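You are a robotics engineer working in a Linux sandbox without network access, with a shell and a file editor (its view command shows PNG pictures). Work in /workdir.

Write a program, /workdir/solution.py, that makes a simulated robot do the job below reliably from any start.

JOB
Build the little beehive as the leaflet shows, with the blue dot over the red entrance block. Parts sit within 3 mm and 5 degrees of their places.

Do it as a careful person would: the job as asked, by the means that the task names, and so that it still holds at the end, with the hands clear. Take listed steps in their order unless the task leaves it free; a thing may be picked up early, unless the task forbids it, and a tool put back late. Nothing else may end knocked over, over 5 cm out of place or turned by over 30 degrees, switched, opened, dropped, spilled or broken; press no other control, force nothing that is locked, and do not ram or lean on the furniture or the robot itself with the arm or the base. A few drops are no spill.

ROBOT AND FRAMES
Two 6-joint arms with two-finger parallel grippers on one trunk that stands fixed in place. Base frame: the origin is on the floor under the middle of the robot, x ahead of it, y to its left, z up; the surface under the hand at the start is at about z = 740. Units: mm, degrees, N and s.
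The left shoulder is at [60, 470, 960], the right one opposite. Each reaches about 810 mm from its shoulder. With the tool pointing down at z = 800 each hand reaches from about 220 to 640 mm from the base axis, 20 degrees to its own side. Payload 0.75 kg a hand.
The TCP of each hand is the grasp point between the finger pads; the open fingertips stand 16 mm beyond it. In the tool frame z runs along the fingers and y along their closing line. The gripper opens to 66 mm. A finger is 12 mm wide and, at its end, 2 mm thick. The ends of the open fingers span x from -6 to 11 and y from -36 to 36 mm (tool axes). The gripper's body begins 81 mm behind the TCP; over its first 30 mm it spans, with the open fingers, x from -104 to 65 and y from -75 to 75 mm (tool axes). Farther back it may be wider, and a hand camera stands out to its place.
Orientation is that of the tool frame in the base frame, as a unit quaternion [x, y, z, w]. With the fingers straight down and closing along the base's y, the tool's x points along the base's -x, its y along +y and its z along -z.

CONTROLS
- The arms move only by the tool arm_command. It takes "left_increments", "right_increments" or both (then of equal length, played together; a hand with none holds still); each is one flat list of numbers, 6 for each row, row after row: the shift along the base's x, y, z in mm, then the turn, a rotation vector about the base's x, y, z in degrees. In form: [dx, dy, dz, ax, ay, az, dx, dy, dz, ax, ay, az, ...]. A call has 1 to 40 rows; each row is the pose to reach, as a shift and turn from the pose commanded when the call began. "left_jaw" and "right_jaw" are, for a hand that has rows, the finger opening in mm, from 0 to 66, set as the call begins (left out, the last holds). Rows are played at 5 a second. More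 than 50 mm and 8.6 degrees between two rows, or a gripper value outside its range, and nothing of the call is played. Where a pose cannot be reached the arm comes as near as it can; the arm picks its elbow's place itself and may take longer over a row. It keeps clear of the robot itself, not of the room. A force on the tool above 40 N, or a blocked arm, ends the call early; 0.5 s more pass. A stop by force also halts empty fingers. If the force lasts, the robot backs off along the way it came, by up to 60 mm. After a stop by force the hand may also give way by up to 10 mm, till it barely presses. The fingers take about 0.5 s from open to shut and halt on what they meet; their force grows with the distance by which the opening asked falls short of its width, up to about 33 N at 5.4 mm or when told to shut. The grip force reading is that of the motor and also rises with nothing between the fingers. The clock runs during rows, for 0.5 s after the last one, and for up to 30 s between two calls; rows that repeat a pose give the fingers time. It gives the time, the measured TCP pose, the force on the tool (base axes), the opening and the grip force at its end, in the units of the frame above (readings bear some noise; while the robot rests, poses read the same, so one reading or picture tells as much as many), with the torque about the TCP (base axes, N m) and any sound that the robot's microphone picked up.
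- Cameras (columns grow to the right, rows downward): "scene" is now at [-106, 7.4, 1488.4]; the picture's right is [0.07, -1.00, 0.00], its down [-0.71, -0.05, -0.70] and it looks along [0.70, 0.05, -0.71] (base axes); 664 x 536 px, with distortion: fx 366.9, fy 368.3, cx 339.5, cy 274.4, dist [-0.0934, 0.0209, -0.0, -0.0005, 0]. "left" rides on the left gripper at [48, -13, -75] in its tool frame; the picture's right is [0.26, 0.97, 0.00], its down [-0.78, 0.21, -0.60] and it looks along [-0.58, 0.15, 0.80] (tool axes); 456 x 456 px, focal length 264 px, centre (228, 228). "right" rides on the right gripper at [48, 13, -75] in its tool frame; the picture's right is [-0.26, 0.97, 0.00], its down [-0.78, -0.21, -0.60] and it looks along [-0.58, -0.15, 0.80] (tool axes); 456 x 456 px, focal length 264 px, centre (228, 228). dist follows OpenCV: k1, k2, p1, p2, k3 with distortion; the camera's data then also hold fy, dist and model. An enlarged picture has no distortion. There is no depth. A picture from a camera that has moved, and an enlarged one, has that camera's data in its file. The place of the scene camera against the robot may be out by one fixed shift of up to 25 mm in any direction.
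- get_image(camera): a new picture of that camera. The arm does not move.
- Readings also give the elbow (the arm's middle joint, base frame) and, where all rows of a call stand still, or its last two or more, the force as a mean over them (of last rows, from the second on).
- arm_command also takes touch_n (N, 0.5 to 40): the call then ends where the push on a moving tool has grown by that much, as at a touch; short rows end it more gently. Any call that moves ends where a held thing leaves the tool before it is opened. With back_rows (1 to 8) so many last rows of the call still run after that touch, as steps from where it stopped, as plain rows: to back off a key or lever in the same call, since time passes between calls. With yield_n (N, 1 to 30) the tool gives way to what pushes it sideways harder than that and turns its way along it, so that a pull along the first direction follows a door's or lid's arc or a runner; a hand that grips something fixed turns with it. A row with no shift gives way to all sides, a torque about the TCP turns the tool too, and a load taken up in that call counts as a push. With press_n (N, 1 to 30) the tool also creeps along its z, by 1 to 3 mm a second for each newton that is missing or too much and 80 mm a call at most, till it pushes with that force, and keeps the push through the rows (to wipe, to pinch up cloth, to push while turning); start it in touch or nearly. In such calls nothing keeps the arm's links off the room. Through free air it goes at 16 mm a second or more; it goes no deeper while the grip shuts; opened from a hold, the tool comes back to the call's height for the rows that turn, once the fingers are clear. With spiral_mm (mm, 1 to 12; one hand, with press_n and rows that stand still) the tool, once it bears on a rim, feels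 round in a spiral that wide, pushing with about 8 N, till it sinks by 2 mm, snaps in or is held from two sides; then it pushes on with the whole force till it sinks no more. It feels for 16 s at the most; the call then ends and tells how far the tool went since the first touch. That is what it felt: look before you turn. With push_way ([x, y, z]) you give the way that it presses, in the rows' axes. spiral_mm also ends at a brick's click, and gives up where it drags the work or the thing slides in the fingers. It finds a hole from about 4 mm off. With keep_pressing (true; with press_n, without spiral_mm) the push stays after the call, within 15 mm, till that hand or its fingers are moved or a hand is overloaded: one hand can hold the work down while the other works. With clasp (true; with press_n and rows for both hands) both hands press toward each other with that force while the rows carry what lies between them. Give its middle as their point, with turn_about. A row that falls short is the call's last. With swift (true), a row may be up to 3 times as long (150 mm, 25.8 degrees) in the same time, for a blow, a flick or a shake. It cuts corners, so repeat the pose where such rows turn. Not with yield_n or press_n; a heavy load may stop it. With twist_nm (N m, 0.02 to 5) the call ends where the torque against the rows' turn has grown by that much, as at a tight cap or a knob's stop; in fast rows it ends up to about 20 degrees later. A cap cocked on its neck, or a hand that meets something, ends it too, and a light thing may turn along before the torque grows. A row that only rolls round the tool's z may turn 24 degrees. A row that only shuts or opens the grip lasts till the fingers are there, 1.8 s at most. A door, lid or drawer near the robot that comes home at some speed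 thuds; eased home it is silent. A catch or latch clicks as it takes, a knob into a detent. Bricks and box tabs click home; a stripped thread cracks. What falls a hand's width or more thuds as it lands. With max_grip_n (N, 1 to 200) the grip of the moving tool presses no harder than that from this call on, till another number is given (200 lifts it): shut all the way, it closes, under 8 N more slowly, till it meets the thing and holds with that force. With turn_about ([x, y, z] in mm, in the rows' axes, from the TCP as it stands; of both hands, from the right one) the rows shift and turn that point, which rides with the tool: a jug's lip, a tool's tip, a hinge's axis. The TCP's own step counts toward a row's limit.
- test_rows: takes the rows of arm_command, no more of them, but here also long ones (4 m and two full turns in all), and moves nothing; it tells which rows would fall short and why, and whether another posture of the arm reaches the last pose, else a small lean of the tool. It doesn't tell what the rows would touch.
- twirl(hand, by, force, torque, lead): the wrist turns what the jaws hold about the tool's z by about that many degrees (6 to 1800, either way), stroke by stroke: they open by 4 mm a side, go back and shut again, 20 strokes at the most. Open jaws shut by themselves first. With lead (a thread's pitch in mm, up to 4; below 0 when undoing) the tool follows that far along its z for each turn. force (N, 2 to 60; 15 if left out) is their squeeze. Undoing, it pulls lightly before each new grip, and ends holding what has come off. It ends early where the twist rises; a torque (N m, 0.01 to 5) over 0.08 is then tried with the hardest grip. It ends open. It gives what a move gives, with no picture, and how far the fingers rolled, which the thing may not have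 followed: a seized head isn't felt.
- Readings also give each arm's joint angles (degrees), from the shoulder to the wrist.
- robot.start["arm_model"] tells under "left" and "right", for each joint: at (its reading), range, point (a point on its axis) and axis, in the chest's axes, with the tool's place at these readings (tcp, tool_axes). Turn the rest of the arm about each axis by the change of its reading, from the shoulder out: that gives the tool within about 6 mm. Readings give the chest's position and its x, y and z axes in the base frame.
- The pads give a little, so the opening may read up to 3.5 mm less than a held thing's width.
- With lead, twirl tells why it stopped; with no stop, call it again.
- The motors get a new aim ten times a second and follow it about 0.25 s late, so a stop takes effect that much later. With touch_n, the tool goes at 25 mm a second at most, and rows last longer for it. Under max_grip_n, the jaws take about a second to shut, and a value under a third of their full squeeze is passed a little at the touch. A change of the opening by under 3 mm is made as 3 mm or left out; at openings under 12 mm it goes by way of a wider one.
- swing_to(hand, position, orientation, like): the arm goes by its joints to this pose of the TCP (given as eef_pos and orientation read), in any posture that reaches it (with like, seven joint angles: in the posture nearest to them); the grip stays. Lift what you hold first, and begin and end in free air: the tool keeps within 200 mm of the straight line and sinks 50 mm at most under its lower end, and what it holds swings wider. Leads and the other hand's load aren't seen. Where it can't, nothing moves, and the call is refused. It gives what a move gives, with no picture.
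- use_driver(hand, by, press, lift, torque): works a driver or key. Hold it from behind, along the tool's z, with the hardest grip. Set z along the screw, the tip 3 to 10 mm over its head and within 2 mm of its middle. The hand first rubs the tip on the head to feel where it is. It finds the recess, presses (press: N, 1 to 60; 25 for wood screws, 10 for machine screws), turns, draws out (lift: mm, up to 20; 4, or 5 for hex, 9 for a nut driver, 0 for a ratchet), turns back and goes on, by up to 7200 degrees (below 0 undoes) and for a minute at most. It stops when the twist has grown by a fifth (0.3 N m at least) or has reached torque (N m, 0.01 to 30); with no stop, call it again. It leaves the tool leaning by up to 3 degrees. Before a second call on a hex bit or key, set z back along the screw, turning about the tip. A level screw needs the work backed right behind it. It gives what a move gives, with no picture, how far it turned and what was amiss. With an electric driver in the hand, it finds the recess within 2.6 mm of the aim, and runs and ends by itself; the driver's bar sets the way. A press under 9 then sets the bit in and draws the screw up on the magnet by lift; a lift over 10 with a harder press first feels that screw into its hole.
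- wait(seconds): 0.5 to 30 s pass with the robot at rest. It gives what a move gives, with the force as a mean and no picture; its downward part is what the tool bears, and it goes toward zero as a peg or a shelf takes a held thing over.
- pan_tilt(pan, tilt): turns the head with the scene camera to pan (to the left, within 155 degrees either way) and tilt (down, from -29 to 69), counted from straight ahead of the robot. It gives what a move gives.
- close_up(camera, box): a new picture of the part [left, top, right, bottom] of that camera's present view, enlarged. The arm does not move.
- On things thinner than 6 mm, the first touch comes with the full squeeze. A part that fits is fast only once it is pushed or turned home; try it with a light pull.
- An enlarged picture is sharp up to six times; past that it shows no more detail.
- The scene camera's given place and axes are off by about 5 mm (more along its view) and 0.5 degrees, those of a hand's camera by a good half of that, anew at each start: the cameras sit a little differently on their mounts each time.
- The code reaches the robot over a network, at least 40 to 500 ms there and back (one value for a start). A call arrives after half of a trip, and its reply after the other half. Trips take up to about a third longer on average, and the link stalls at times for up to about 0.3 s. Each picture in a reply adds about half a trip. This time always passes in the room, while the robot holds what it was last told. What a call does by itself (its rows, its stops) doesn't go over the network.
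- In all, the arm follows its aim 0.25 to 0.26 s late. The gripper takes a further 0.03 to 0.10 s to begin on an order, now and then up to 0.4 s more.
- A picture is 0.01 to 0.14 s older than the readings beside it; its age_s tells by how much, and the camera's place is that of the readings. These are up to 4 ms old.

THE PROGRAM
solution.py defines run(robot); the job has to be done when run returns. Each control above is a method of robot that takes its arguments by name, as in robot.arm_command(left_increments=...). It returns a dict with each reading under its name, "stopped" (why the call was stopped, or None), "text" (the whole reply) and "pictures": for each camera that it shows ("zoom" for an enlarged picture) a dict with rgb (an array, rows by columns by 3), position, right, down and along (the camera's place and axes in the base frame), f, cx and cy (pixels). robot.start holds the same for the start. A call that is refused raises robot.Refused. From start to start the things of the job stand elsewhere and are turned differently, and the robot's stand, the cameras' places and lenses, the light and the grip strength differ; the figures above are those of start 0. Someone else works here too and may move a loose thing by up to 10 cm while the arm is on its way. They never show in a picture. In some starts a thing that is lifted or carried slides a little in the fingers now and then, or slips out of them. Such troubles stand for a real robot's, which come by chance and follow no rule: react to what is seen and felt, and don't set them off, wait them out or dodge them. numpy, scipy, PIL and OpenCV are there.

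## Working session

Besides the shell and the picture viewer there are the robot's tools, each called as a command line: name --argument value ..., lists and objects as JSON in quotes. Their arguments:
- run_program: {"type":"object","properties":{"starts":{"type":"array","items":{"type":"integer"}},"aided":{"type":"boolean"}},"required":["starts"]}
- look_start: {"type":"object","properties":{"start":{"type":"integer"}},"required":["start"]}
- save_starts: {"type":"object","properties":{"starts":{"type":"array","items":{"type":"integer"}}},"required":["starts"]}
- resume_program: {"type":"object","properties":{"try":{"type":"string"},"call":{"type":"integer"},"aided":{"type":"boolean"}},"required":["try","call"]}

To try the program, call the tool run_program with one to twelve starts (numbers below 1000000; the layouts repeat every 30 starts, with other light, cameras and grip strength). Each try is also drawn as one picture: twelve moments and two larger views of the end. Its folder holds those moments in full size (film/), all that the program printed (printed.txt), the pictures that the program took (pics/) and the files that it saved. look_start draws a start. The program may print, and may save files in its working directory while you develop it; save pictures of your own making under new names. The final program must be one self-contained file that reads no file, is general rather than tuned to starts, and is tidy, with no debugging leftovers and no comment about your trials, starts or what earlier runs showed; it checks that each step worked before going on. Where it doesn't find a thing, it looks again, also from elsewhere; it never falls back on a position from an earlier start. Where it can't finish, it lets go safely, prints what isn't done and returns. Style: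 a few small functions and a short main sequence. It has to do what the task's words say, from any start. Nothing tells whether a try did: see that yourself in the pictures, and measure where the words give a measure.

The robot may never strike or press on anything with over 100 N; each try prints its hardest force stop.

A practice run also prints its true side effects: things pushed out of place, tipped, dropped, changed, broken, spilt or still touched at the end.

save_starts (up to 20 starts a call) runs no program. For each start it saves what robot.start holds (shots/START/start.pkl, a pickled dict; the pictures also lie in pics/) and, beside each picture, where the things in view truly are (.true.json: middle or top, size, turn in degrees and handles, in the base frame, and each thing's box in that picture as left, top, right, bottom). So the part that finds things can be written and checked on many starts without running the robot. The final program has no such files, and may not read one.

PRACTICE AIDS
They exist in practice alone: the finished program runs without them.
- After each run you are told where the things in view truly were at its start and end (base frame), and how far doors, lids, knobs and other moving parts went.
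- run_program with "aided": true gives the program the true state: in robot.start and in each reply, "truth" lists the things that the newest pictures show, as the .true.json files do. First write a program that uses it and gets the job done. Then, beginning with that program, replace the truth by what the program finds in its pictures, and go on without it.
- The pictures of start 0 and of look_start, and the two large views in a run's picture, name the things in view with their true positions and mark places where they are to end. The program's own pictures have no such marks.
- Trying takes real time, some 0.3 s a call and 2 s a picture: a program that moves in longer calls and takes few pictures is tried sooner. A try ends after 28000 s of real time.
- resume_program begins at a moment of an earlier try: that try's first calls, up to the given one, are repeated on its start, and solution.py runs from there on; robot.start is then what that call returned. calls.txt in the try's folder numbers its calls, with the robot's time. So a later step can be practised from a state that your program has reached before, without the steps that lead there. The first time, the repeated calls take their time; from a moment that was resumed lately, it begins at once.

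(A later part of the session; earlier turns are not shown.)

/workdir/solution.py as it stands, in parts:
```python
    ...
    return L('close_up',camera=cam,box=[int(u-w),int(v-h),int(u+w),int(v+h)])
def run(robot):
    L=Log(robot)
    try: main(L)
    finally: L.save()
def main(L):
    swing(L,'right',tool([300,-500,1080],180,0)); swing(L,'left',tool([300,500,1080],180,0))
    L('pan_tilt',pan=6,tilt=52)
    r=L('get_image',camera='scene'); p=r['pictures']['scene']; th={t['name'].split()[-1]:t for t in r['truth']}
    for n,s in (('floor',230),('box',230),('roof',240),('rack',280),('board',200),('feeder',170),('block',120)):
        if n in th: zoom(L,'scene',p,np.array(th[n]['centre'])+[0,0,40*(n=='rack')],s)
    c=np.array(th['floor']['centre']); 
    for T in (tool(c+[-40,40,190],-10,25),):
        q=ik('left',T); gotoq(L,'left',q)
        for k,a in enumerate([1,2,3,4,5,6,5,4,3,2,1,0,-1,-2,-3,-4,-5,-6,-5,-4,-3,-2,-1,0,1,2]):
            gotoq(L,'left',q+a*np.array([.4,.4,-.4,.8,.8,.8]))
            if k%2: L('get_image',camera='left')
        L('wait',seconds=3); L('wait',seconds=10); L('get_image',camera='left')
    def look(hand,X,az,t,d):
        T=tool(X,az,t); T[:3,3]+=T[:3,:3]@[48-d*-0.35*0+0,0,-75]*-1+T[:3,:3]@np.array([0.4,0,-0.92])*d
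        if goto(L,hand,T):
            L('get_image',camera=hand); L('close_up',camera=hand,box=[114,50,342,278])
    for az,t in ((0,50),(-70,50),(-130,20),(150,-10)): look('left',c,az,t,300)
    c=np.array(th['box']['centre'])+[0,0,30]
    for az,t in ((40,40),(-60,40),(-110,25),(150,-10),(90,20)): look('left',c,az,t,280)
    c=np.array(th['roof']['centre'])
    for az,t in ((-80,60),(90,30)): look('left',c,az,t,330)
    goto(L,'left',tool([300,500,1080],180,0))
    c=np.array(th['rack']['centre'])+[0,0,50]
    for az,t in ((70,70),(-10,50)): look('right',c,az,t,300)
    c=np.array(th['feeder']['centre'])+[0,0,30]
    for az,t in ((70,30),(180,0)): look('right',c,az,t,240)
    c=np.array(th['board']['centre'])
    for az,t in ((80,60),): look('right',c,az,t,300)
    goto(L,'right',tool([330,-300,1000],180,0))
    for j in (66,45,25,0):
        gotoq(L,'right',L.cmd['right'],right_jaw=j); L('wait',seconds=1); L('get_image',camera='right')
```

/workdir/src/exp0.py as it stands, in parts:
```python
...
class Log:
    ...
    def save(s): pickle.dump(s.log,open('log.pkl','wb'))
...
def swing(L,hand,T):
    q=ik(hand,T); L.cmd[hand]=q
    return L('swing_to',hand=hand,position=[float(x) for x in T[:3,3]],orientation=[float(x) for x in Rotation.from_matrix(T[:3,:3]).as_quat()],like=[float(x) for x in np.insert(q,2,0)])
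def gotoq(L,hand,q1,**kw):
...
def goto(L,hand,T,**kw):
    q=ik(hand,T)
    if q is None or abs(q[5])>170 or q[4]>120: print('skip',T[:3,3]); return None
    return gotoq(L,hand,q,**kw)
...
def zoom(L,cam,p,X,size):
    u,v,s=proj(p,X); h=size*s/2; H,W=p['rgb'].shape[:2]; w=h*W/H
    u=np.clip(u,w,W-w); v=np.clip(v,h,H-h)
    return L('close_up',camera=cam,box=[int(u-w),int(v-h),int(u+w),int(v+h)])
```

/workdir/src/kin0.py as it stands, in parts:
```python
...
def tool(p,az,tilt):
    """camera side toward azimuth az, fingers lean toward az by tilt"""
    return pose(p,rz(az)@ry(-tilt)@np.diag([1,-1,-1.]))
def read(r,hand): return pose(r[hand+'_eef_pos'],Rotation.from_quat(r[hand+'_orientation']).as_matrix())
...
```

View /workdir/pics/a.png

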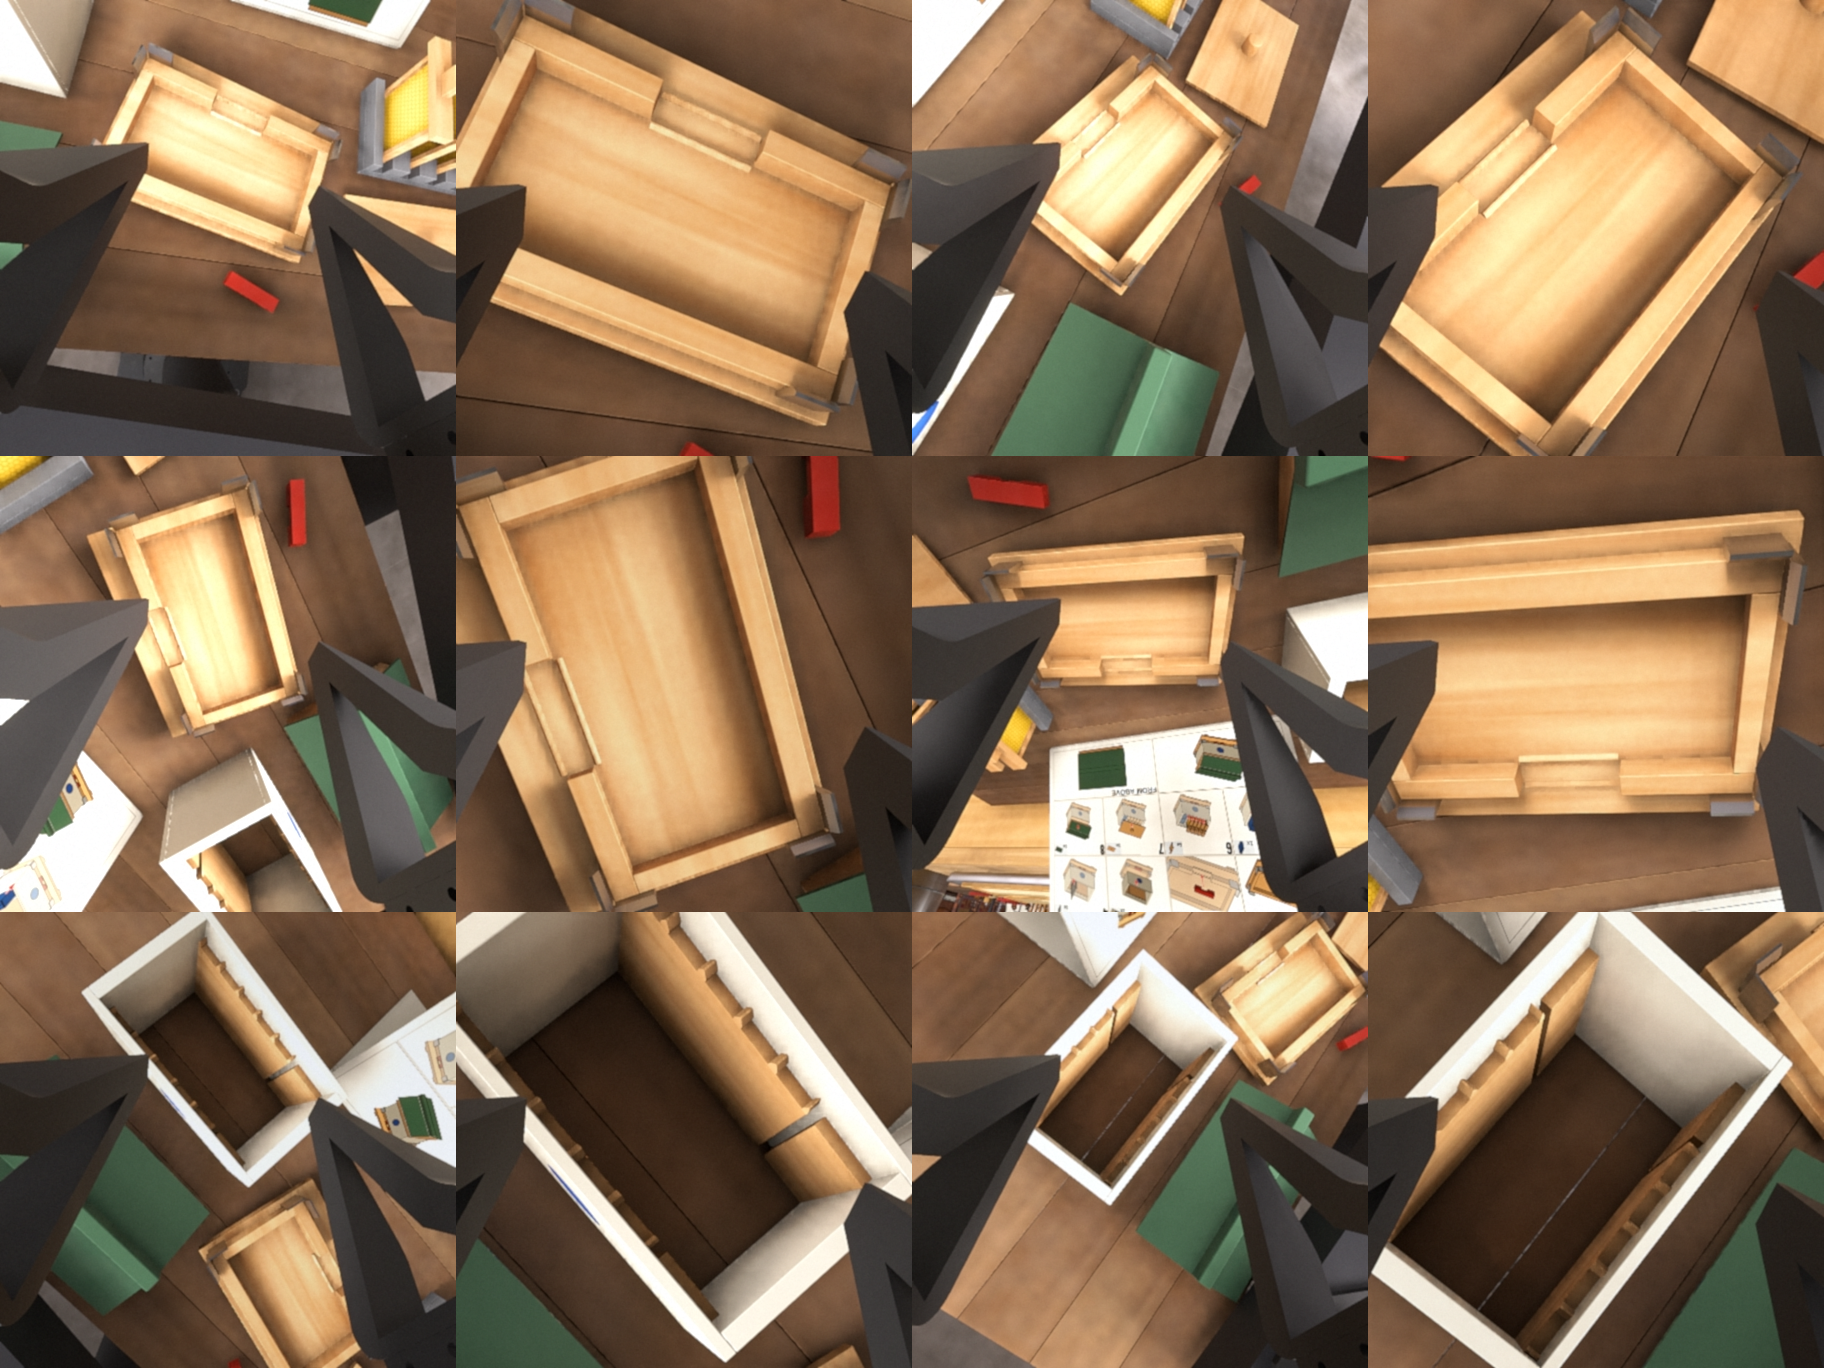

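```bash
cd /workdir; cat > src/a_geom.py <<'E'
"""Builds the little beehive.

Every part has a solid model. Its edges are fitted to the pictures of the three cameras, and the
arms are steered by the fitted place of the held part against the hive.
"""
from itertools import combinations, product

import cv2
import numpy as np
from scipy.spatial import ConvexHull
from scipy.spatial.transform import Rotation

inv, norm = np.linalg.inv, np.linalg.norm
RNG = np.random.default_rng(0)
TABLE_Z = 740.0


class Trouble(Exception):
    """A step did not work out."""


# ---------------------------------------------------------------- poses (4 x 4, mm and degrees)

def pose(shift=(0, 0, 0), turn=(0, 0, 0)):
    T = np.eye(4)
    T[:3, :3] = cv2.Rodrigues(np.radians(np.asarray(turn, float)))[0]
    T[:3, 3] = shift
    return T


def move(x=0, y=0, z=0):
    return pose((x, y, z))


def rx(angle):
    return pose(turn=(angle, 0, 0))


def ry(angle):
    return pose(turn=(0, angle, 0))


def rz(angle):
    return pose(turn=(0, 0, angle))


def apply(T, points):
    return np.asarray(points, float) @ T[:3, :3].T + T[:3, 3]


def twist(T):
    """Shift and rotation vector of a pose."""
    return np.r_[T[:3, 3], Rotation.from_matrix(T[:3, :3]).as_rotvec(degrees=True)]


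def gap(A, B):
    """Distance and angle between two poses."""
    t = twist(inv(A) @ B)
    return norm(t[:3]), norm(t[3:])


def yaw_of(T):
    return np.degrees(np.arctan2(T[1, 0], T[0, 0]))


def lean_of(T):
    return np.degrees(np.arccos(np.clip(T[2, 2], -1, 1)))


def unit(v):
    return v / np.maximum(norm(v, axis=-1, keepdims=True), 1e-9)


E
cat > src/b_shape.py <<'E'
# ---------------------------------------------------------------- solid models

TABLE, WOOD, WHITE, RED, BLUE, GREEN, GREY, COMB, ROBOT = range(9)
COLOURS = np.log([(125, 88, 62), (240, 190, 125), (235, 232, 222), (205, 45, 35), (60, 125, 205),
                  (90, 140, 100), (120, 120, 125), (190, 150, 40), (65, 65, 65)])


class Shape:
    """A union of convex solids, each given as (material, corner points)."""

    def __init__(self, solids):
        faces, edges, sides = [], [], []
        for _, points in solids:
            planes = ConvexHull(points).equations
            on = np.abs(points @ planes[:, :3].T + planes[:, 3]) < 1e-3
            first = np.unique(on, axis=1, return_index=True)[1]
            planes, on = planes[first], on[:, first]
            faces.append(planes)
            for i, j in combinations(range(len(points)), 2):
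                if (on[i] & on[j]).sum() == 2:
                    edges.append(points[[i, j]])
                    sides.append(planes[on[i] & on[j], :3])
        most = max(map(len, faces))
        self.planes = np.array([np.resize(f, (most, 4)) for f in faces], np.float32)
        self.materials = np.array([m for m, _ in solids])
        self.edges, self.sides = np.array(edges), np.array(sides)
        self.centres = np.array([(p.min(0) + p.max(0)) / 2 for _, p in solids])
        self.radii = np.array([norm(p.max(0) - p.min(0)) / 2 for _, p in solids])
        self.corners = np.vstack([p for _, p in solids])
        self.low, self.high = self.corners.min(0), self.corners.max(0)

    def cast(self, origin, rays):
        """Distance, surface normal and material where each ray first meets the shape."""
        distance, normal = np.full(len(rays), np.inf), np.zeros((len(rays), 3))
        material = np.zeros(len(rays), int)
        centres = self.centres - origin
        ray, solid = np.nonzero((rays @ centres.T) ** 2 > (centres ** 2).sum(1) - self.radii ** 2)
        planes = self.planes[solid]
        slope = np.einsum('nfk,nk->nf', planes[..., :3], rays[ray].astype(np.float32)) + 1e-9
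        t = -(self.planes[..., :3] @ origin + self.planes[..., 3])[solid] / slope
        enter = np.where(slope < 0, t, -np.inf)
        near = enter.max(1)
        hit = np.flatnonzero((near < np.where(slope > 0, t, np.inf).min(1)) & (near > 0))
        hit = hit[np.argsort(-near[hit])]
        distance[ray[hit]] = near[hit]
        normal[ray[hit]] = planes[hit, enter[hit].argmax(1), :3]
        material[ray[hit]] = self.materials[solid[hit]]
        return distance, normal, material

    def clearance(self, points):
        """A lower bound for the distance of each point from the shape."""
        flat = self.planes.reshape(-1, 4)
        heights = points.astype(np.float32) @ flat[:, :3].T + flat[:, 3]
        return heights.reshape(len(points), *self.planes.shape[:2]).max(2).min(1)

    def outline(self, step):
        """Points along all edges, and the edge that each lies on."""
        counts = np.ceil(norm(self.edges[:, 1] - self.edges[:, 0], axis=1) / step).astype(int)
        edge = np.repeat(np.arange(len(counts)), counts)
        share = (np.arange(len(edge)) - np.repeat(np.cumsum(counts) - counts, counts) + 0.5) / counts[edge]
        start, end = self.edges[edge, 0], self.edges[edge, 1]
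        return start + share[:, None] * (end - start), edge


def cuboid(material, xs, ys, zs):
    """A single number stands for the span from minus to plus that number."""
    spans = [(-s, s) if np.isscalar(s) else s for s in (xs, ys, zs)]
    return material, np.array(list(product(*spans)), float)


def prism(material, axis, span, profile):
    """A profile in the other two axes, drawn out over a span along the given axis."""
    return material, np.array([np.insert(np.array(p, float), axis, s) for s in span for p in profile])


def mirrored(axis, *solids):
    flip = np.where(np.arange(3) == axis, -1, 1)
    return list(solids) + [(material, points * flip) for material, points in solids]


def circle(radius, count, u=0, v=0):
    return [(u + radius * np.cos(a), v + radius * np.sin(a)) for a in np.arange(count) * 2 * np.pi / count]


E
cat > src/d_vision.py <<'E'
# ---------------------------------------------------------------- fitting models to pictures

class Body:
    """Something with a pose, fixed to a parent body or to the room."""

    def __init__(self, name, shape=None, local=np.eye(4), parent=None):
        self.name, self.shape, self.local, self.parent = name, shape, local.copy(), parent

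    @property
    def pose(self):
        return self.local if self.parent is None else self.parent.pose @ self.local

    @pose.setter
    def pose(self, T):
        self.local = T if self.parent is None else inv(self.parent.pose) @ T

    def attach(self, parent):
        T = self.pose
        self.parent = parent
        self.pose = T

    def rides_on(self, other):
        return self is other or (self.parent is not None and self.parent.rides_on(other))

    @property
    def middle(self):
        return apply(self.pose, (self.shape.low + self.shape.high) / 2)


def cast(bodies, origin, rays):
    """Distance, normal and material of what each ray meets first, else of the table."""
    distance = (TABLE_Z - 3 - origin[2]) / np.minimum(rays[:, 2], -1e-3)
    normal, material = np.tile([0., 0., 1.], (len(rays), 1)), np.full(len(rays), TABLE)
    for body in bodies:
        T = body.pose
        d, n, m = body.shape.cast(apply(inv(T), origin), rays @ T[:3, :3])
        nearer = d < distance
        distance[nearer], normal[nearer], material[nearer] = d[nearer], n[nearer] @ T[:3, :3].T, m[nearer]
    return distance, normal, material


class View:
    """A picture together with the camera body that took it."""

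    def __init__(self, picture, camera):
        self.rgb, self.camera, self.f = picture['rgb'], camera, picture['f']
        self.centre = np.array([picture['cx'], picture['cy']]) - 0.5
        self.size = np.array(self.rgb.shape[1::-1])
        self.log = np.log(self.rgb.astype(np.float32) + 20)

    def project(self, points):
        p = apply(inv(self.camera.pose), points)
        depth = np.maximum(p[..., 2], 1)
        return self.centre + self.f * p[..., :2] / depth[..., None], depth

    def rays(self, pixels):
        return unit(np.c_[(pixels - self.centre) / self.f, np.ones(len(pixels))]) @ self.camera.pose[:3, :3].T

    def shows(self, pixels, margin=4):
        return ((pixels > margin) & (pixels < self.size - 1 - margin)).all(-1)

    def blurred(self, scale):
        return cv2.GaussianBlur(self.log, (0, 0), scale)


def lookup(image, pixels):
    flat = pixels.reshape(len(pixels), -1, 2).astype(np.float32)
    values = cv2.remap(image, flat, None, cv2.INTER_LINEAR, borderMode=cv2.BORDER_REPLICATE)
    return values.reshape(pixels.shape[:-1] + image.shape[2:])


class Edges:
    """Points on those edges of a body that a view should show, with the change of colour across them."""

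    def __init__(self, view, body, bodies, spacing=7):
        self.view, self.body = view, body
        T, eye, shape = body.pose, view.camera.pose[:3, 3], body.shape
        step = np.clip(spacing * norm(body.middle - eye) / view.f, 1.5, 8)
        local, edge = shape.outline(step)
        pixels, depth = view.project(apply(T, local))
        facing = np.einsum('nsk,nk->ns', shape.sides[edge], unit(apply(inv(T), eye) - local))
        crease = np.einsum('nk,nk->n', shape.sides[edge, 0], shape.sides[edge, 1]) < 0.8
        keep = view.shows(pixels) & (depth > 20) & (facing.max(1) > 0) & (crease | (facing.min(1) < 0))
        local, edge, pixels, depth = local[keep], edge[keep], pixels[keep], depth[keep]
        ahead = local + 0.1 * unit(shape.edges[edge, 1] - shape.edges[edge, 0])
        along = view.project(apply(T, ahead))[0] - pixels
        across = unit(along) @ [[0, 1], [-1, 0]]
        offsets = np.array([0, -1.5, 1.5, -6, 6])[:, None, None]
        rays = view.rays((pixels + offsets * across).reshape(-1, 2))
        distance, normal, material = (a.reshape(5, len(local), *a.shape[1:]) for a in cast(bodies, eye, rays))
        reach = norm(apply(T, local) - eye, axis=1)
        hidden = (distance[0] < reach - 0.7) | ((material == ROBOT) & (distance < reach - 4)).any(0)
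        flat = (material[1] == material[2]) & ((normal[1] * normal[2]).sum(1) > 0.95)
        keep = ~hidden & ~flat & (norm(along, axis=1) > 0.03 * view.f / depth)
        change = COLOURS[material[2]] - COLOURS[material[1]]
        lit = np.where(change.mean(1) > 0, normal[2, :, 2], normal[1, :, 2]) > 0.6
        hue = change - change.mean(1, keepdims=True)
        sure = lit & (np.abs(change.mean(1)) > 0.4)
        change = np.where(sure[:, None], change, hue * (norm(hue, axis=1, keepdims=True) > 0.6))
        self.local, self.edge, self.across = local[keep], edge[keep], across[keep]
        self.change = unit(change[keep]).astype(np.float32)
        self.plain = norm(change[keep], axis=1) == 0
        self.faint = (material[1] == material[2])[keep]
        self.scale = view.f / depth[keep]

    def __len__(self):
        return len(self.local)

    def pixels(self):
        return self.view.project(apply(self.body.pose, self.local))[0]

    def slopes(self, free):
        """How the pixels move with the six coordinates of each free body."""
        camera, points = self.view.camera.pose, apply(self.body.pose, self.local)
        p = apply(inv(camera), points)
        to_pixels = (np.eye(2, 3) - (p[:, :2] / p[:, 2:])[..., None] * [0, 0, 1]) @ camera[:3, :3].T
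        to_pixels *= self.view.f / p[:, 2, None, None]
        blocks = []
        for body in free:
            T, sign = body.pose, self.body.rides_on(body) - self.view.camera.rides_on(body)
            turning = np.radians(np.cross(T[:3, :3].T, (points - T[:3, 3])[:, None])).transpose(0, 2, 1)
            blocks += [sign * to_pixels @ T[:3, :3], sign * to_pixels @ turning]
        return np.concatenate(blocks, axis=2)

    def strength(self, steps, index=slice(None)):
        """How well steps of colour (point, ..., 3) across the edges agree with the expected ones."""
        spread = (slice(None),) + (None,) * (steps.ndim - 2)
        signed = np.einsum('n...k,nk->n...', steps, self.change[index])
        return np.where(self.plain[index][spread], np.sqrt(np.einsum('...k,...k', steps, steps)), signed)

    def measure(self, reach):
        """Offset of the most likely edge in the picture from each point, and how clear that edge is."""
        offsets = np.arange(-reach - 2, reach + 2.1, 0.5)
        line = self.pixels()[:, None] + offsets[:, None] * self.across[:, None]
        along = (self.across @ [[0, 1], [-1, 0]])[:, None]
        profile = sum(lookup(self.view.smooth, line + k * along) for k in (-2, 0, 2)) / 3
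        s = self.strength(profile[:, 4:] - profile[:, :-4])
        peak = (s[:, 1:-1] >= s[:, :-2]) & (s[:, 1:-1] > s[:, 2:])
        clear = np.maximum(s[:, 1:-1], 0) ** 2
        clear = peak * clear / (clear + np.where(self.faint, 0.05, 0.2)[:, None] ** 2)
        best = (clear * np.exp(-0.7 * (offsets[3:-3] / reach) ** 2)).argmax(1)
        row = np.arange(len(best))
        a, b, c = s[row, best], s[row, best + 1], s[row, best + 2]
        fine = np.clip((c - a) / (2 * (2 * b - a - c) + 1e-9), -0.5, 0.5)
        return offsets[3:-3][best] + 0.5 * fine, clear[row, best]


def shift_bodies(free, coordinates):
    for body, c in zip(free, coordinates.reshape(-1, 6)):
        body.local = body.local @ pose(c[:3], c[3:])


def edges_of(views, targets, bodies):
    found = [Edges(view, body, bodies) for view in views for body in targets]
    return [e for e in found if len(e) >= 5]


def agreement(e, index, offsets, stride):
    """How well the picture shows each edge point at each pixel offset, from 0 to 1."""
    image = e.view.gradient(max(1.0, 0.55 * stride))
    where = e.pixels()[index, None, None] + offsets
    gx, gy = lookup(image[0], where), lookup(image[1], where)
    across = e.across[index, None, None].astype(np.float32)
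    s = np.maximum(e.strength(gx * across[..., :1] + gy * across[..., 1:], index), 0)
    noise = np.where(e.faint[index], 0.06, 0.25)[:, None, None]
    share = s ** 2 / (lookup(image[2], where) + noise ** 2)
    return np.where(e.view.shows(where, 1), share ** 2, 0.1) * np.where(e.plain[index], 0.6, 1)[:, None, None]


def search(views, targets, bodies, free, count=260, half=20):
    """Coarse fit: a swarm of guesses within the spreads in `free` climbs to the best agreement."""
    edges = edges_of(views, targets, bodies)
    if not edges:
        return
    spread = np.concatenate(list(free.values())).astype(float)
    shares = np.sqrt([len(e) for e in edges])
    maps, slopes, weights = [], [], []
    for e, share in zip(edges, shares / shares.sum()):
        index = RNG.permutation(len(e))[:int(share * count) + 1]
        J = e.slopes(free)[index] * spread
        stride = np.clip(2.8 * np.median(norm(J, axis=2).max(1)) / half, 1, 9)
        grid = np.stack(np.meshgrid(*[np.arange(-half, half + 1)] * 2), -1)
        maps.append(agreement(e, index, grid * stride, stride))
        slopes.append(J / stride)
        weights.append(np.full(len(index), share / len(index)))
    active = spread > 0
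    maps, J, weights = np.vstack(maps).astype(np.float32), np.vstack(slopes)[..., active], np.hstack(weights)
    J = J.transpose(1, 2, 0).astype(np.float32)
    stiffness = np.einsum('pan,pbn->ab', J, J) / len(maps)
    size, start = 2 * half + 1, np.arange(len(maps)) * (2 * half + 1) ** 2

    def score(guesses, field):
        u, v = (np.clip(guesses.astype(np.float32) @ j + half + 0.5, 0, size - 1).astype(np.int32) for j in J)
        return field[start + v * size + u] @ weights - 0.006 * (guesses ** 2).sum(1)

    swarm = 1.15 * RNG.standard_normal((3000, active.sum()))
    for width, kept in ((3, 60), (2, 30), (1, 12), (0.5, 4)):
        stack = cv2.dilate(maps.reshape(-1, size), np.ones((int(width) + 1,) * 2), anchor=(int(width) // 2,) * 2) \
            if width == 2 else cv2.dilate(maps.reshape(-1, size), np.ones((2 * int(width) - 1,) * 2)) if width > 2 else maps.reshape(-1, size)
        field = cv2.GaussianBlur(stack, (0, 0), 0.6 * width).ravel()
        values = score(swarm, field)
        order = np.argsort(-values)[:kept]
        swarm, values = swarm[order], values[order]
        stride = np.linalg.cholesky(inv(stiffness * len(stiffness) / width ** 2 + 9 * np.eye(len(stiffness))))
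        for _ in range(8):
            tries = swarm[:, None] + RNG.standard_normal((kept, 480 // kept, len(stride))) @ stride.T
            scores = score(tries.reshape(-1, len(stride)), field).reshape(kept, -1)
            better = scores.max(1) > values
            swarm[better], values[better] = tries[better, scores.argmax(1)[better]], scores.max(1)[better]
    best = np.zeros(len(spread))
    best[active] = swarm[values.argmax()]
    shift_bodies(free, best * spread)


def refine(views, targets, bodies, free, anchors, reaches=(6, 4, 3)):
    """Fine fit by robust least squares. Gives the edges with their support, and the covariance."""
    spread = np.concatenate(list(free.values())).astype(float)
    edges = edges_of(views, targets, bodies)
    stiffness = np.eye(len(spread))
    for reach in reaches if edges else ():
        offset, clear = np.hstack([e.measure(reach) for e in edges])
        J = np.vstack([np.einsum('np,npk->nk', e.across, e.slopes(free)) for e in edges]) * spread
        noise = np.hstack([np.hypot(0.35, 0.2 * e.scale) for e in edges])
        crowd = np.hstack([1 + np.bincount(e.edge)[e.edge] / 4 for e in edges])
        away = np.hstack([twist(inv(anchors[b]) @ b.local) for b in free]) / np.maximum(spread, 1e-9) * (spread > 0)
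        step = np.zeros(len(spread))
        for width in (reach / 2, reach / 4, 0, 0):
            miss = (offset - J @ step) / np.maximum(width, 1.5 * noise)
            weight = clear / (1 + miss ** 2) ** 2 / noise ** 2 / crowd
            stiffness = J.T @ (J * weight[:, None]) + np.eye(len(spread))
            step = np.linalg.solve(stiffness, J.T @ (weight * offset) - away)
        shift_bodies(free, step * spread)
    for e in edges:
        offset, clear = e.measure(3)
        e.support = clear * np.exp(-0.5 * (offset / np.hypot(0.9, 0.45 * e.scale)) ** 2)
    return edges, inv(stiffness) * np.outer(spread, spread)


E
python3 - <<'E'
import re
s=open('/workdir/src/d_vision.py').read()
s=s.replace('''        self.log = np.log(self.rgb.astype(np.float32) + 20)
''','''        self.log = np.log(self.rgb.astype(np.float32) + 20)
        self.smooth = cv2.GaussianBlur(self.log, (0, 0), 0.7)
''').replace('''    def blurred(self, scale):
        return cv2.GaussianBlur(self.log, (0, 0), scale)
''','''    def gradient(self, scale):
        """Steps of colour to the right and downward at this scale, and their squared size."""
        image = cv2.GaussianBlur(self.log, (0, 0), scale)
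        gx, gy = (cv2.Sobel(image, -1, k, 1 - k, scale=0.3 * scale) for k in (1, 0))
        return gx, gy, (gx ** 2 + gy ** 2) @ np.ones(3, np.float32)
''').replace('''    for width, kept in ((3, 60), (2, 30), (1, 12), (0.5, 4)):
        stack = cv2.dilate(maps.reshape(-1, size), np.ones((int(width) + 1,) * 2), anchor=(int(width) // 2,) * 2) \\
            if width == 2 else cv2.dilate(maps.reshape(-1, size), np.ones((2 * int(width) - 1,) * 2)) if width > 2 else maps.reshape(-1, size)
        field = cv2.GaussianBlur(stack, (0, 0), 0.6 * width).ravel()
''','''    for width, kept in ((3, 60), (2, 30), (1, 12), (0.5, 4)):
        widened = cv2.dilate(maps.reshape(-1, size), np.ones((3, 3) if width > 1 else (1, 1)))
        field = cv2.GaussianBlur(widened, (0, 0), 0.6 * width).ravel()
''')
open('/workdir/src/d_vision.py','w').write(s)
E
cat > src/dims.py <<'E'
D=dict(px=113,pyb=71,pyf=95,pz0=10,pz1=22,rz=37,rw=15,gapx=31,railz=25,rail0=47,rail1=49,rail2=66,rail3=68,gx=108,gy=66,gt=2,gl=24,gz=43,gf=6,gtop=52,footx0=70,footx1=92,
 wall=7,ly=50,lz=86,g0=50,g1=57,t0=-98,tp=29,tw=2.5,tz1=91,tz2=96,dotz=50,dotr=20,
 fb=8,fbody=6,fy=48,tabx=4,taby=14,tabz=14,fs=7,
 sy=49,sz=15,sb=10,
 dw=3,dd=2,
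 cz=6,kr=10,
 ridge=10,rz0=58,eave=20,rt=3,rx=122.5,ry=82.5,skx=117,sky=75,peak=62,
 bn=14,bz=7,
 slot=7,sx=103,sslot=4,rb=12)
def models(D):
    d=type('o',(),D)
    def guide(axis,at,span):
        return [prism(GREY,1-axis,span,[(at,d.pz1),(at+d.gt,d.pz1),(at,d.gz),(at+d.gt,d.gz)]),prism(GREY,1-axis,span,[(at,d.gz),(at+d.gt,d.gz),(at+d.gf,d.gtop),(at+d.gt+d.gf,d.gtop-1)])]
    M={}
    M['floor']=[cuboid(WOOD,d.px,(-d.pyf,d.pyb),(d.pz0,d.pz1)),cuboid(WOOD,107,(65-d.rw,65),(d.pz1,d.rz)),
       cuboid(WOOD,d.gapx,(-d.rail1,-d.rail0),(d.pz1,d.railz)),cuboid(WOOD,d.gapx,(-d.rail3,-d.rail2),(d.pz1,d.railz)),
       *mirrored(0,cuboid(WOOD,(d.gapx,107),(-65,d.rw-65),(d.pz1,d.rz)),cuboid(WOOD,(107-d.rw,107),65-d.rw,(d.pz1,d.rz)),
         *mirrored(1,*guide(0,d.gx,(d.gy-d.gl,d.gy)),*guide(1,d.gy,(d.gx-d.gl,d.gx))))]
    teeth=[prism(WOOD,1,(d.ly,65-d.wall),[(x-d.tw,d.lz),(x+d.tw,d.lz),(x-d.tw,d.tz1),(x+d.tw,d.tz1),(x,d.tz2)]) for x in d.t0+d.tp*np.arange(6)]
    M['box']=[*mirrored(0,cuboid(WHITE,(107-d.wall,107),65-d.wall,(0,110))),*mirrored(1,cuboid(WHITE,107,(65-d.wall,65),(0,110)),
       cuboid(WOOD,(d.wall-107,d.g0),(d.ly,65-d.wall),(0,d.lz)),cuboid(WOOD,(d.g1,107-d.wall),(d.ly,65-d.wall),(0,d.lz)),*teeth),
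       prism(BLUE,1,(-65.4,-65),circle(d.dotr,16,0,d.dotz))]
    fz=102-d.tabz-d.fb
    M['frame']=[cuboid(WOOD,10,56.5,(fz,fz+d.fb)),cuboid(WOOD,d.tabx,d.taby,(fz+d.fb,102)),*mirrored(1,cuboid(WOOD,d.fbody,(d.fy-d.fs,d.fy),(0,fz))),
       cuboid(WOOD,d.fbody,d.fy-d.fs,(0,d.fs)),cuboid(COMB,1.5,d.fy-d.fs,(d.fs,fz))]
    M['screen']=[cuboid(GREY,2.5,57,(d.sz,123)),cuboid(GREY,2.5,d.sy,(0,d.sz))]
    M['feeder']=[*mirrored(0,cuboid(BLUE,(18-d.dw,18),48,(0,114))),*mirrored(1,cuboid(BLUE,18-d.dw,(48-d.dw,48),(0,114))),cuboid(BLUE,18-d.dw,d.dd,(0,114))]
    M['board']=[cuboid(WOOD,107,65,(0,d.cz)),prism(WOOD,2,(d.cz,28),circle(d.kr,12))]
    M['roof']=[cuboid(GREEN,d.rx,d.ridge,(d.rz0,76)),prism(GREEN,0,(-d.rx,d.rx),[(-d.ry,d.eave),(d.ry,d.eave),(0,d.peak)]),cuboid(WOOD,d.skx,d.sky,(0,d.eave))]
    M['block']=[cuboid(RED,30,7.5,(d.bz,15.5)),*mirrored(0,cuboid(RED,(d.bn,30),7.5,(0,d.bz)))]
    cuts=[-120]+[x+k*d.slot for x in (-100,-60,-20,20,60) for k in (-1,1)]+[100-d.sslot,100+d.sslot,120]
    M['rack']=[cuboid(GREY,120,60,(0,d.rb))]+[cuboid(GREY,cuts[k:k+2],60,(d.rb,30)) for k in range(0,14,2)]
    return M
E
cat > dev.py <<'E'
import pickle,json,time,sys,os
from PIL import Image
for f in ('a_geom','b_shape','d_vision','dims'): exec(open(f'/workdir/src/{f}.py').read())
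np.set_printoptions(precision=2,suppress=True,linewidth=170)
def campose(p):
    T=np.eye(4); T[:3,:3]=Rotation.from_matrix(np.array([p['right'],p['down'],p['along']]).T).as_matrix(); T[:3,3]=p['position']; return T
def truth(s):
    th={}
    for c in ['scene','left','right']:
        for t in json.load(open(f'/workdir/shots/{s%30}/pics/000_{c}.true.json'))['things']: th[(t['name'],tuple(t['centre']))]=t
    return list(th.values())
def true_bodies(s,SH):
    B=[]
    for t in truth(s):
        n=t['name'].split()[-1]
        if n not in SH: continue
        sh=SH[n]; T=move(*t['centre'])@rz(t['yaw'])@move(*(-(sh.low+sh.high)/2)); T[2,3]=t['foot_top_z'][0]
        if n=='screen': T=T@ry(4)@move(-4.3,0,0)
        B.append(Body(n,sh,T))
    return B
def overlay(view,edges,k=1,wire=False):
    im=cv2.resize(view.rgb,None,fx=k,fy=k,interpolation=cv2.INTER_CUBIC).copy()
    for e in edges:
        if e.view is not view: continue
        sup=getattr(e,'support',np.ones(len(e)))
        for p,a,s in zip((e.pixels()+.5)*k-.5,e.across,sup):
            t=np.array([-a[1],a[0]])*1.5*k
            cv2.line(im,tuple(((p-t)*16).astype(int).tolist()),tuple(((p+t)*16).astype(int).tolist()),(0,255,255) if s>.4 else (255,0,255),1,cv2.LINE_AA,4)
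    return im
def sheet(ims,n,out='/workdir/pics/a.png'):
    w=max(i.shape[1] for i in ims);h=max(i.shape[0] for i in ims)
    im=np.zeros((h*((len(ims)+n-1)//n),w*n,3),np.uint8)
    for k,i in enumerate(ims): im[h*(k//n):h*(k//n)+i.shape[0],w*(k%n):w*(k%n)+i.shape[1]]=i
    Image.fromarray(im).save(out)
def loadpic(path):
    p=json.load(open(path+'.json')); p['rgb']=np.array(Image.open(path+'.png').convert('RGB')); return p
E
cat > t1.py <<'E'
exec(open('dev.py').read())
SH={k:Shape(v) for k,v in models(D).items()}
B=true_bodies(0,SH); ims=[]
for n,names in ((9,['floor','block']),(10,['rack','frame','screen']),(11,['box']),(12,['roof'])):
    p=loadpic(f'runs/004_start0/pics/{n:03d}_zoom'); cam=Body('cam',None,campose(p)); v=View(p,cam)
    T=[b for b in B if b.name in names]; free={cam:(5,5,5,.5,.5,.5)}; anch={cam:cam.local}
    t=time.time(); search([v],T,B,free); t1=time.time()
    E,C=refine([v],T,B,free,anch); print(t1-t,time.time()-t1,twist(inv(anch[cam])@cam.local),[(e.body.name,len(e),e.support.mean().round(2)) for e in E])
    ims.append(overlay(v,E,1.4))
sheet(ims,2)
E
python3 t1.py
```

```text
0.12130427360534668 0.026684999465942383 [-2.02 14.87 -4.32 -0.13  0.16 -0.14] [('floor', 1049, np.float64(0.53)), ('block', 85, np.float64(0.48))]
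0.1564795970916748 0.07116556167602539 [ 0.14 10.63 -1.84 -0.3  -0.02 -0.23] [('screen', 160, np.float64(0.67)), ('frame', 229, np.float64(0.71)), ('frame', 243, np.float64(0.69)), ('frame', 268, np.float64(0.61)), ('frame', 249, np.float64(0.64)), ('frame', 254, np.float64(0.63)), ('rack', 587, np.float64(0.79))]
0.0948781967163086 0.028551816940307617 [-5.85  5.23 -1.11 -0.63  0.42 -0.3 ] [('box', 836, np.float64(0.53))]
0.07016515731811523 0.013320446014404297 [ 0.2   2.91 -4.22 -0.71  0.15 -0.44] [('roof', 561, np.float64(0.34))]
```

View /workdir/pics/a.png

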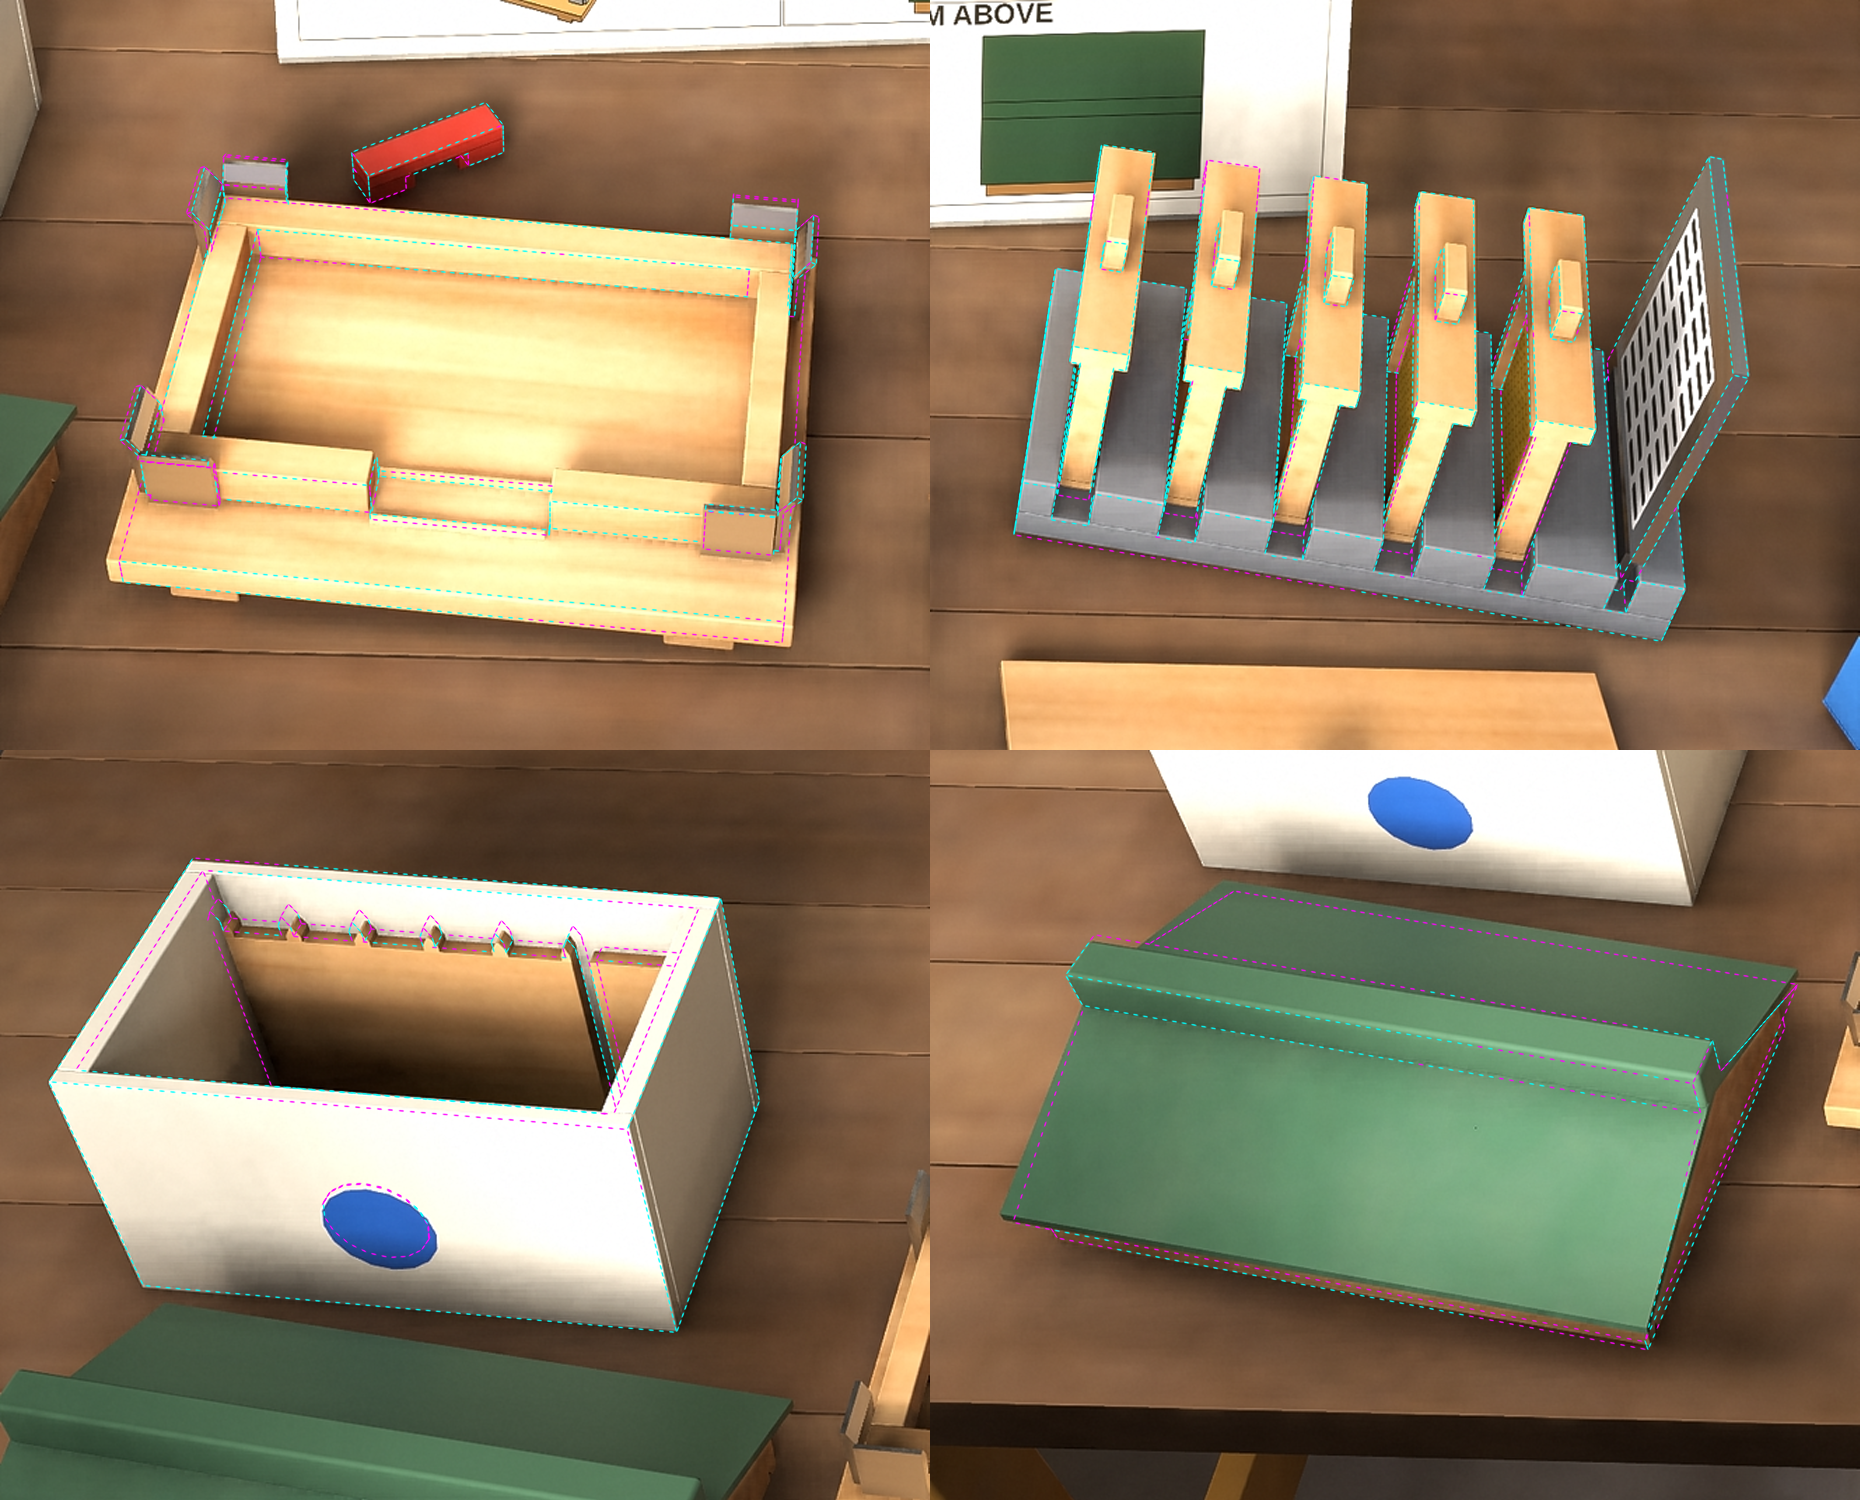

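```bash
cd /workdir; python3 - <<'E'
exec(open('dev.py').read())
TH={s:{t['name'].split()[-1]:t['centre'] for t in truth(s)} for s in (2,12,7)}
open('src/e3.py','w').write('TH='+repr(TH)+'''
def run(robot):
    L=Log(robot)
    try: main(L)
    finally: L.save()
def main(L):
    f=[t for t in L.last['truth'] if t['name']=='hive roof'][0]['centre']
    th=min(TH.values(),key=lambda t:np.linalg.norm(np.array(t['roof'])-f))
    swing(L,'right',tool([300,-500,1080],180,0)); swing(L,'left',tool([300,500,1080],180,0))
    L('pan_tilt',pan=0,tilt=50)
    r=L('get_image',camera='scene'); p=r['pictures']['scene']
    for n,s in (('rack',260),('board',200),('feeder',170),('screen',170)):
        zoom(L,'scene',p,np.array(th[n])+[0,0,40*(n=='rack')],s)
    def look(hand,X,az,t,d):
        T=tool(X,az,t); T[:3,3]+=T[:3,:3]@[48,0,-75]*-1+T[:3,:3]@np.array([0.4,0,-0.92])*d
        if T[2,3]>900 and goto(L,hand,T):
            L('get_image',camera=hand); L('close_up',camera=hand,box=[114,50,342,278])
    c=np.array(th['rack'])+[0,0,70]
    for az,t in ((70,65),(-10,60),(20,30)): look('right',c,az,t,300)
    c=np.array(th['screen'])
    for az,t in ((80,65),): look('right',c,az,t,320)
    c=np.array(th['feeder'])+[0,0,30]
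    for az,t in ((70,30),(180,0),(30,55)): look('right',c,az,t,260)
    c=np.array(th['board'])
    for az,t in ((80,60),(120,20)): look('right',c,az,t,340)
    goto(L,'right',tool([300,-120,1000],180,0))
    for j in (66,45,25,0):
        gotoq(L,'right',L.cmd['right'],right_jaw=j); L('wait',seconds=1); L('get_image',camera='right')
    for az,t,j in ((180,45,40),(90,0,40),(45,0,10),(135,0,66)):
        T=tool([300,-120,1020],az,t)
        if az==180: T=tool([300,-120,1020],180,-45)
        if goto(L,'right',T,right_jaw=j): zoom(L,'scene',p,T[:3,3]-T[:3,2]*80,300); L('get_image',camera='right')
    T=tool([300,-120,1020],90,0); T[:3,:3]=ry(-45)@T[:3,:3]
    if goto(L,'right',T,right_jaw=10): zoom(L,'scene',p,T[:3,3]-T[:3,2]*80,300); zoom(L,'scene',p,T[:3,3]-T[:3,2]*20,130)
    goto(L,'right',tool([300,-500,1080],180,0))
    goto(L,'left',tool([330,100,1000],180,0))
    for j in (66,45,25,0):
        gotoq(L,'left',L.cmd['left'],left_jaw=j); L('wait',seconds=1); L('get_image',camera='left')
''')
E
cat src/kin0.py src/exp0.py src/e3.py > solution.py
```

```text
(no output)
```

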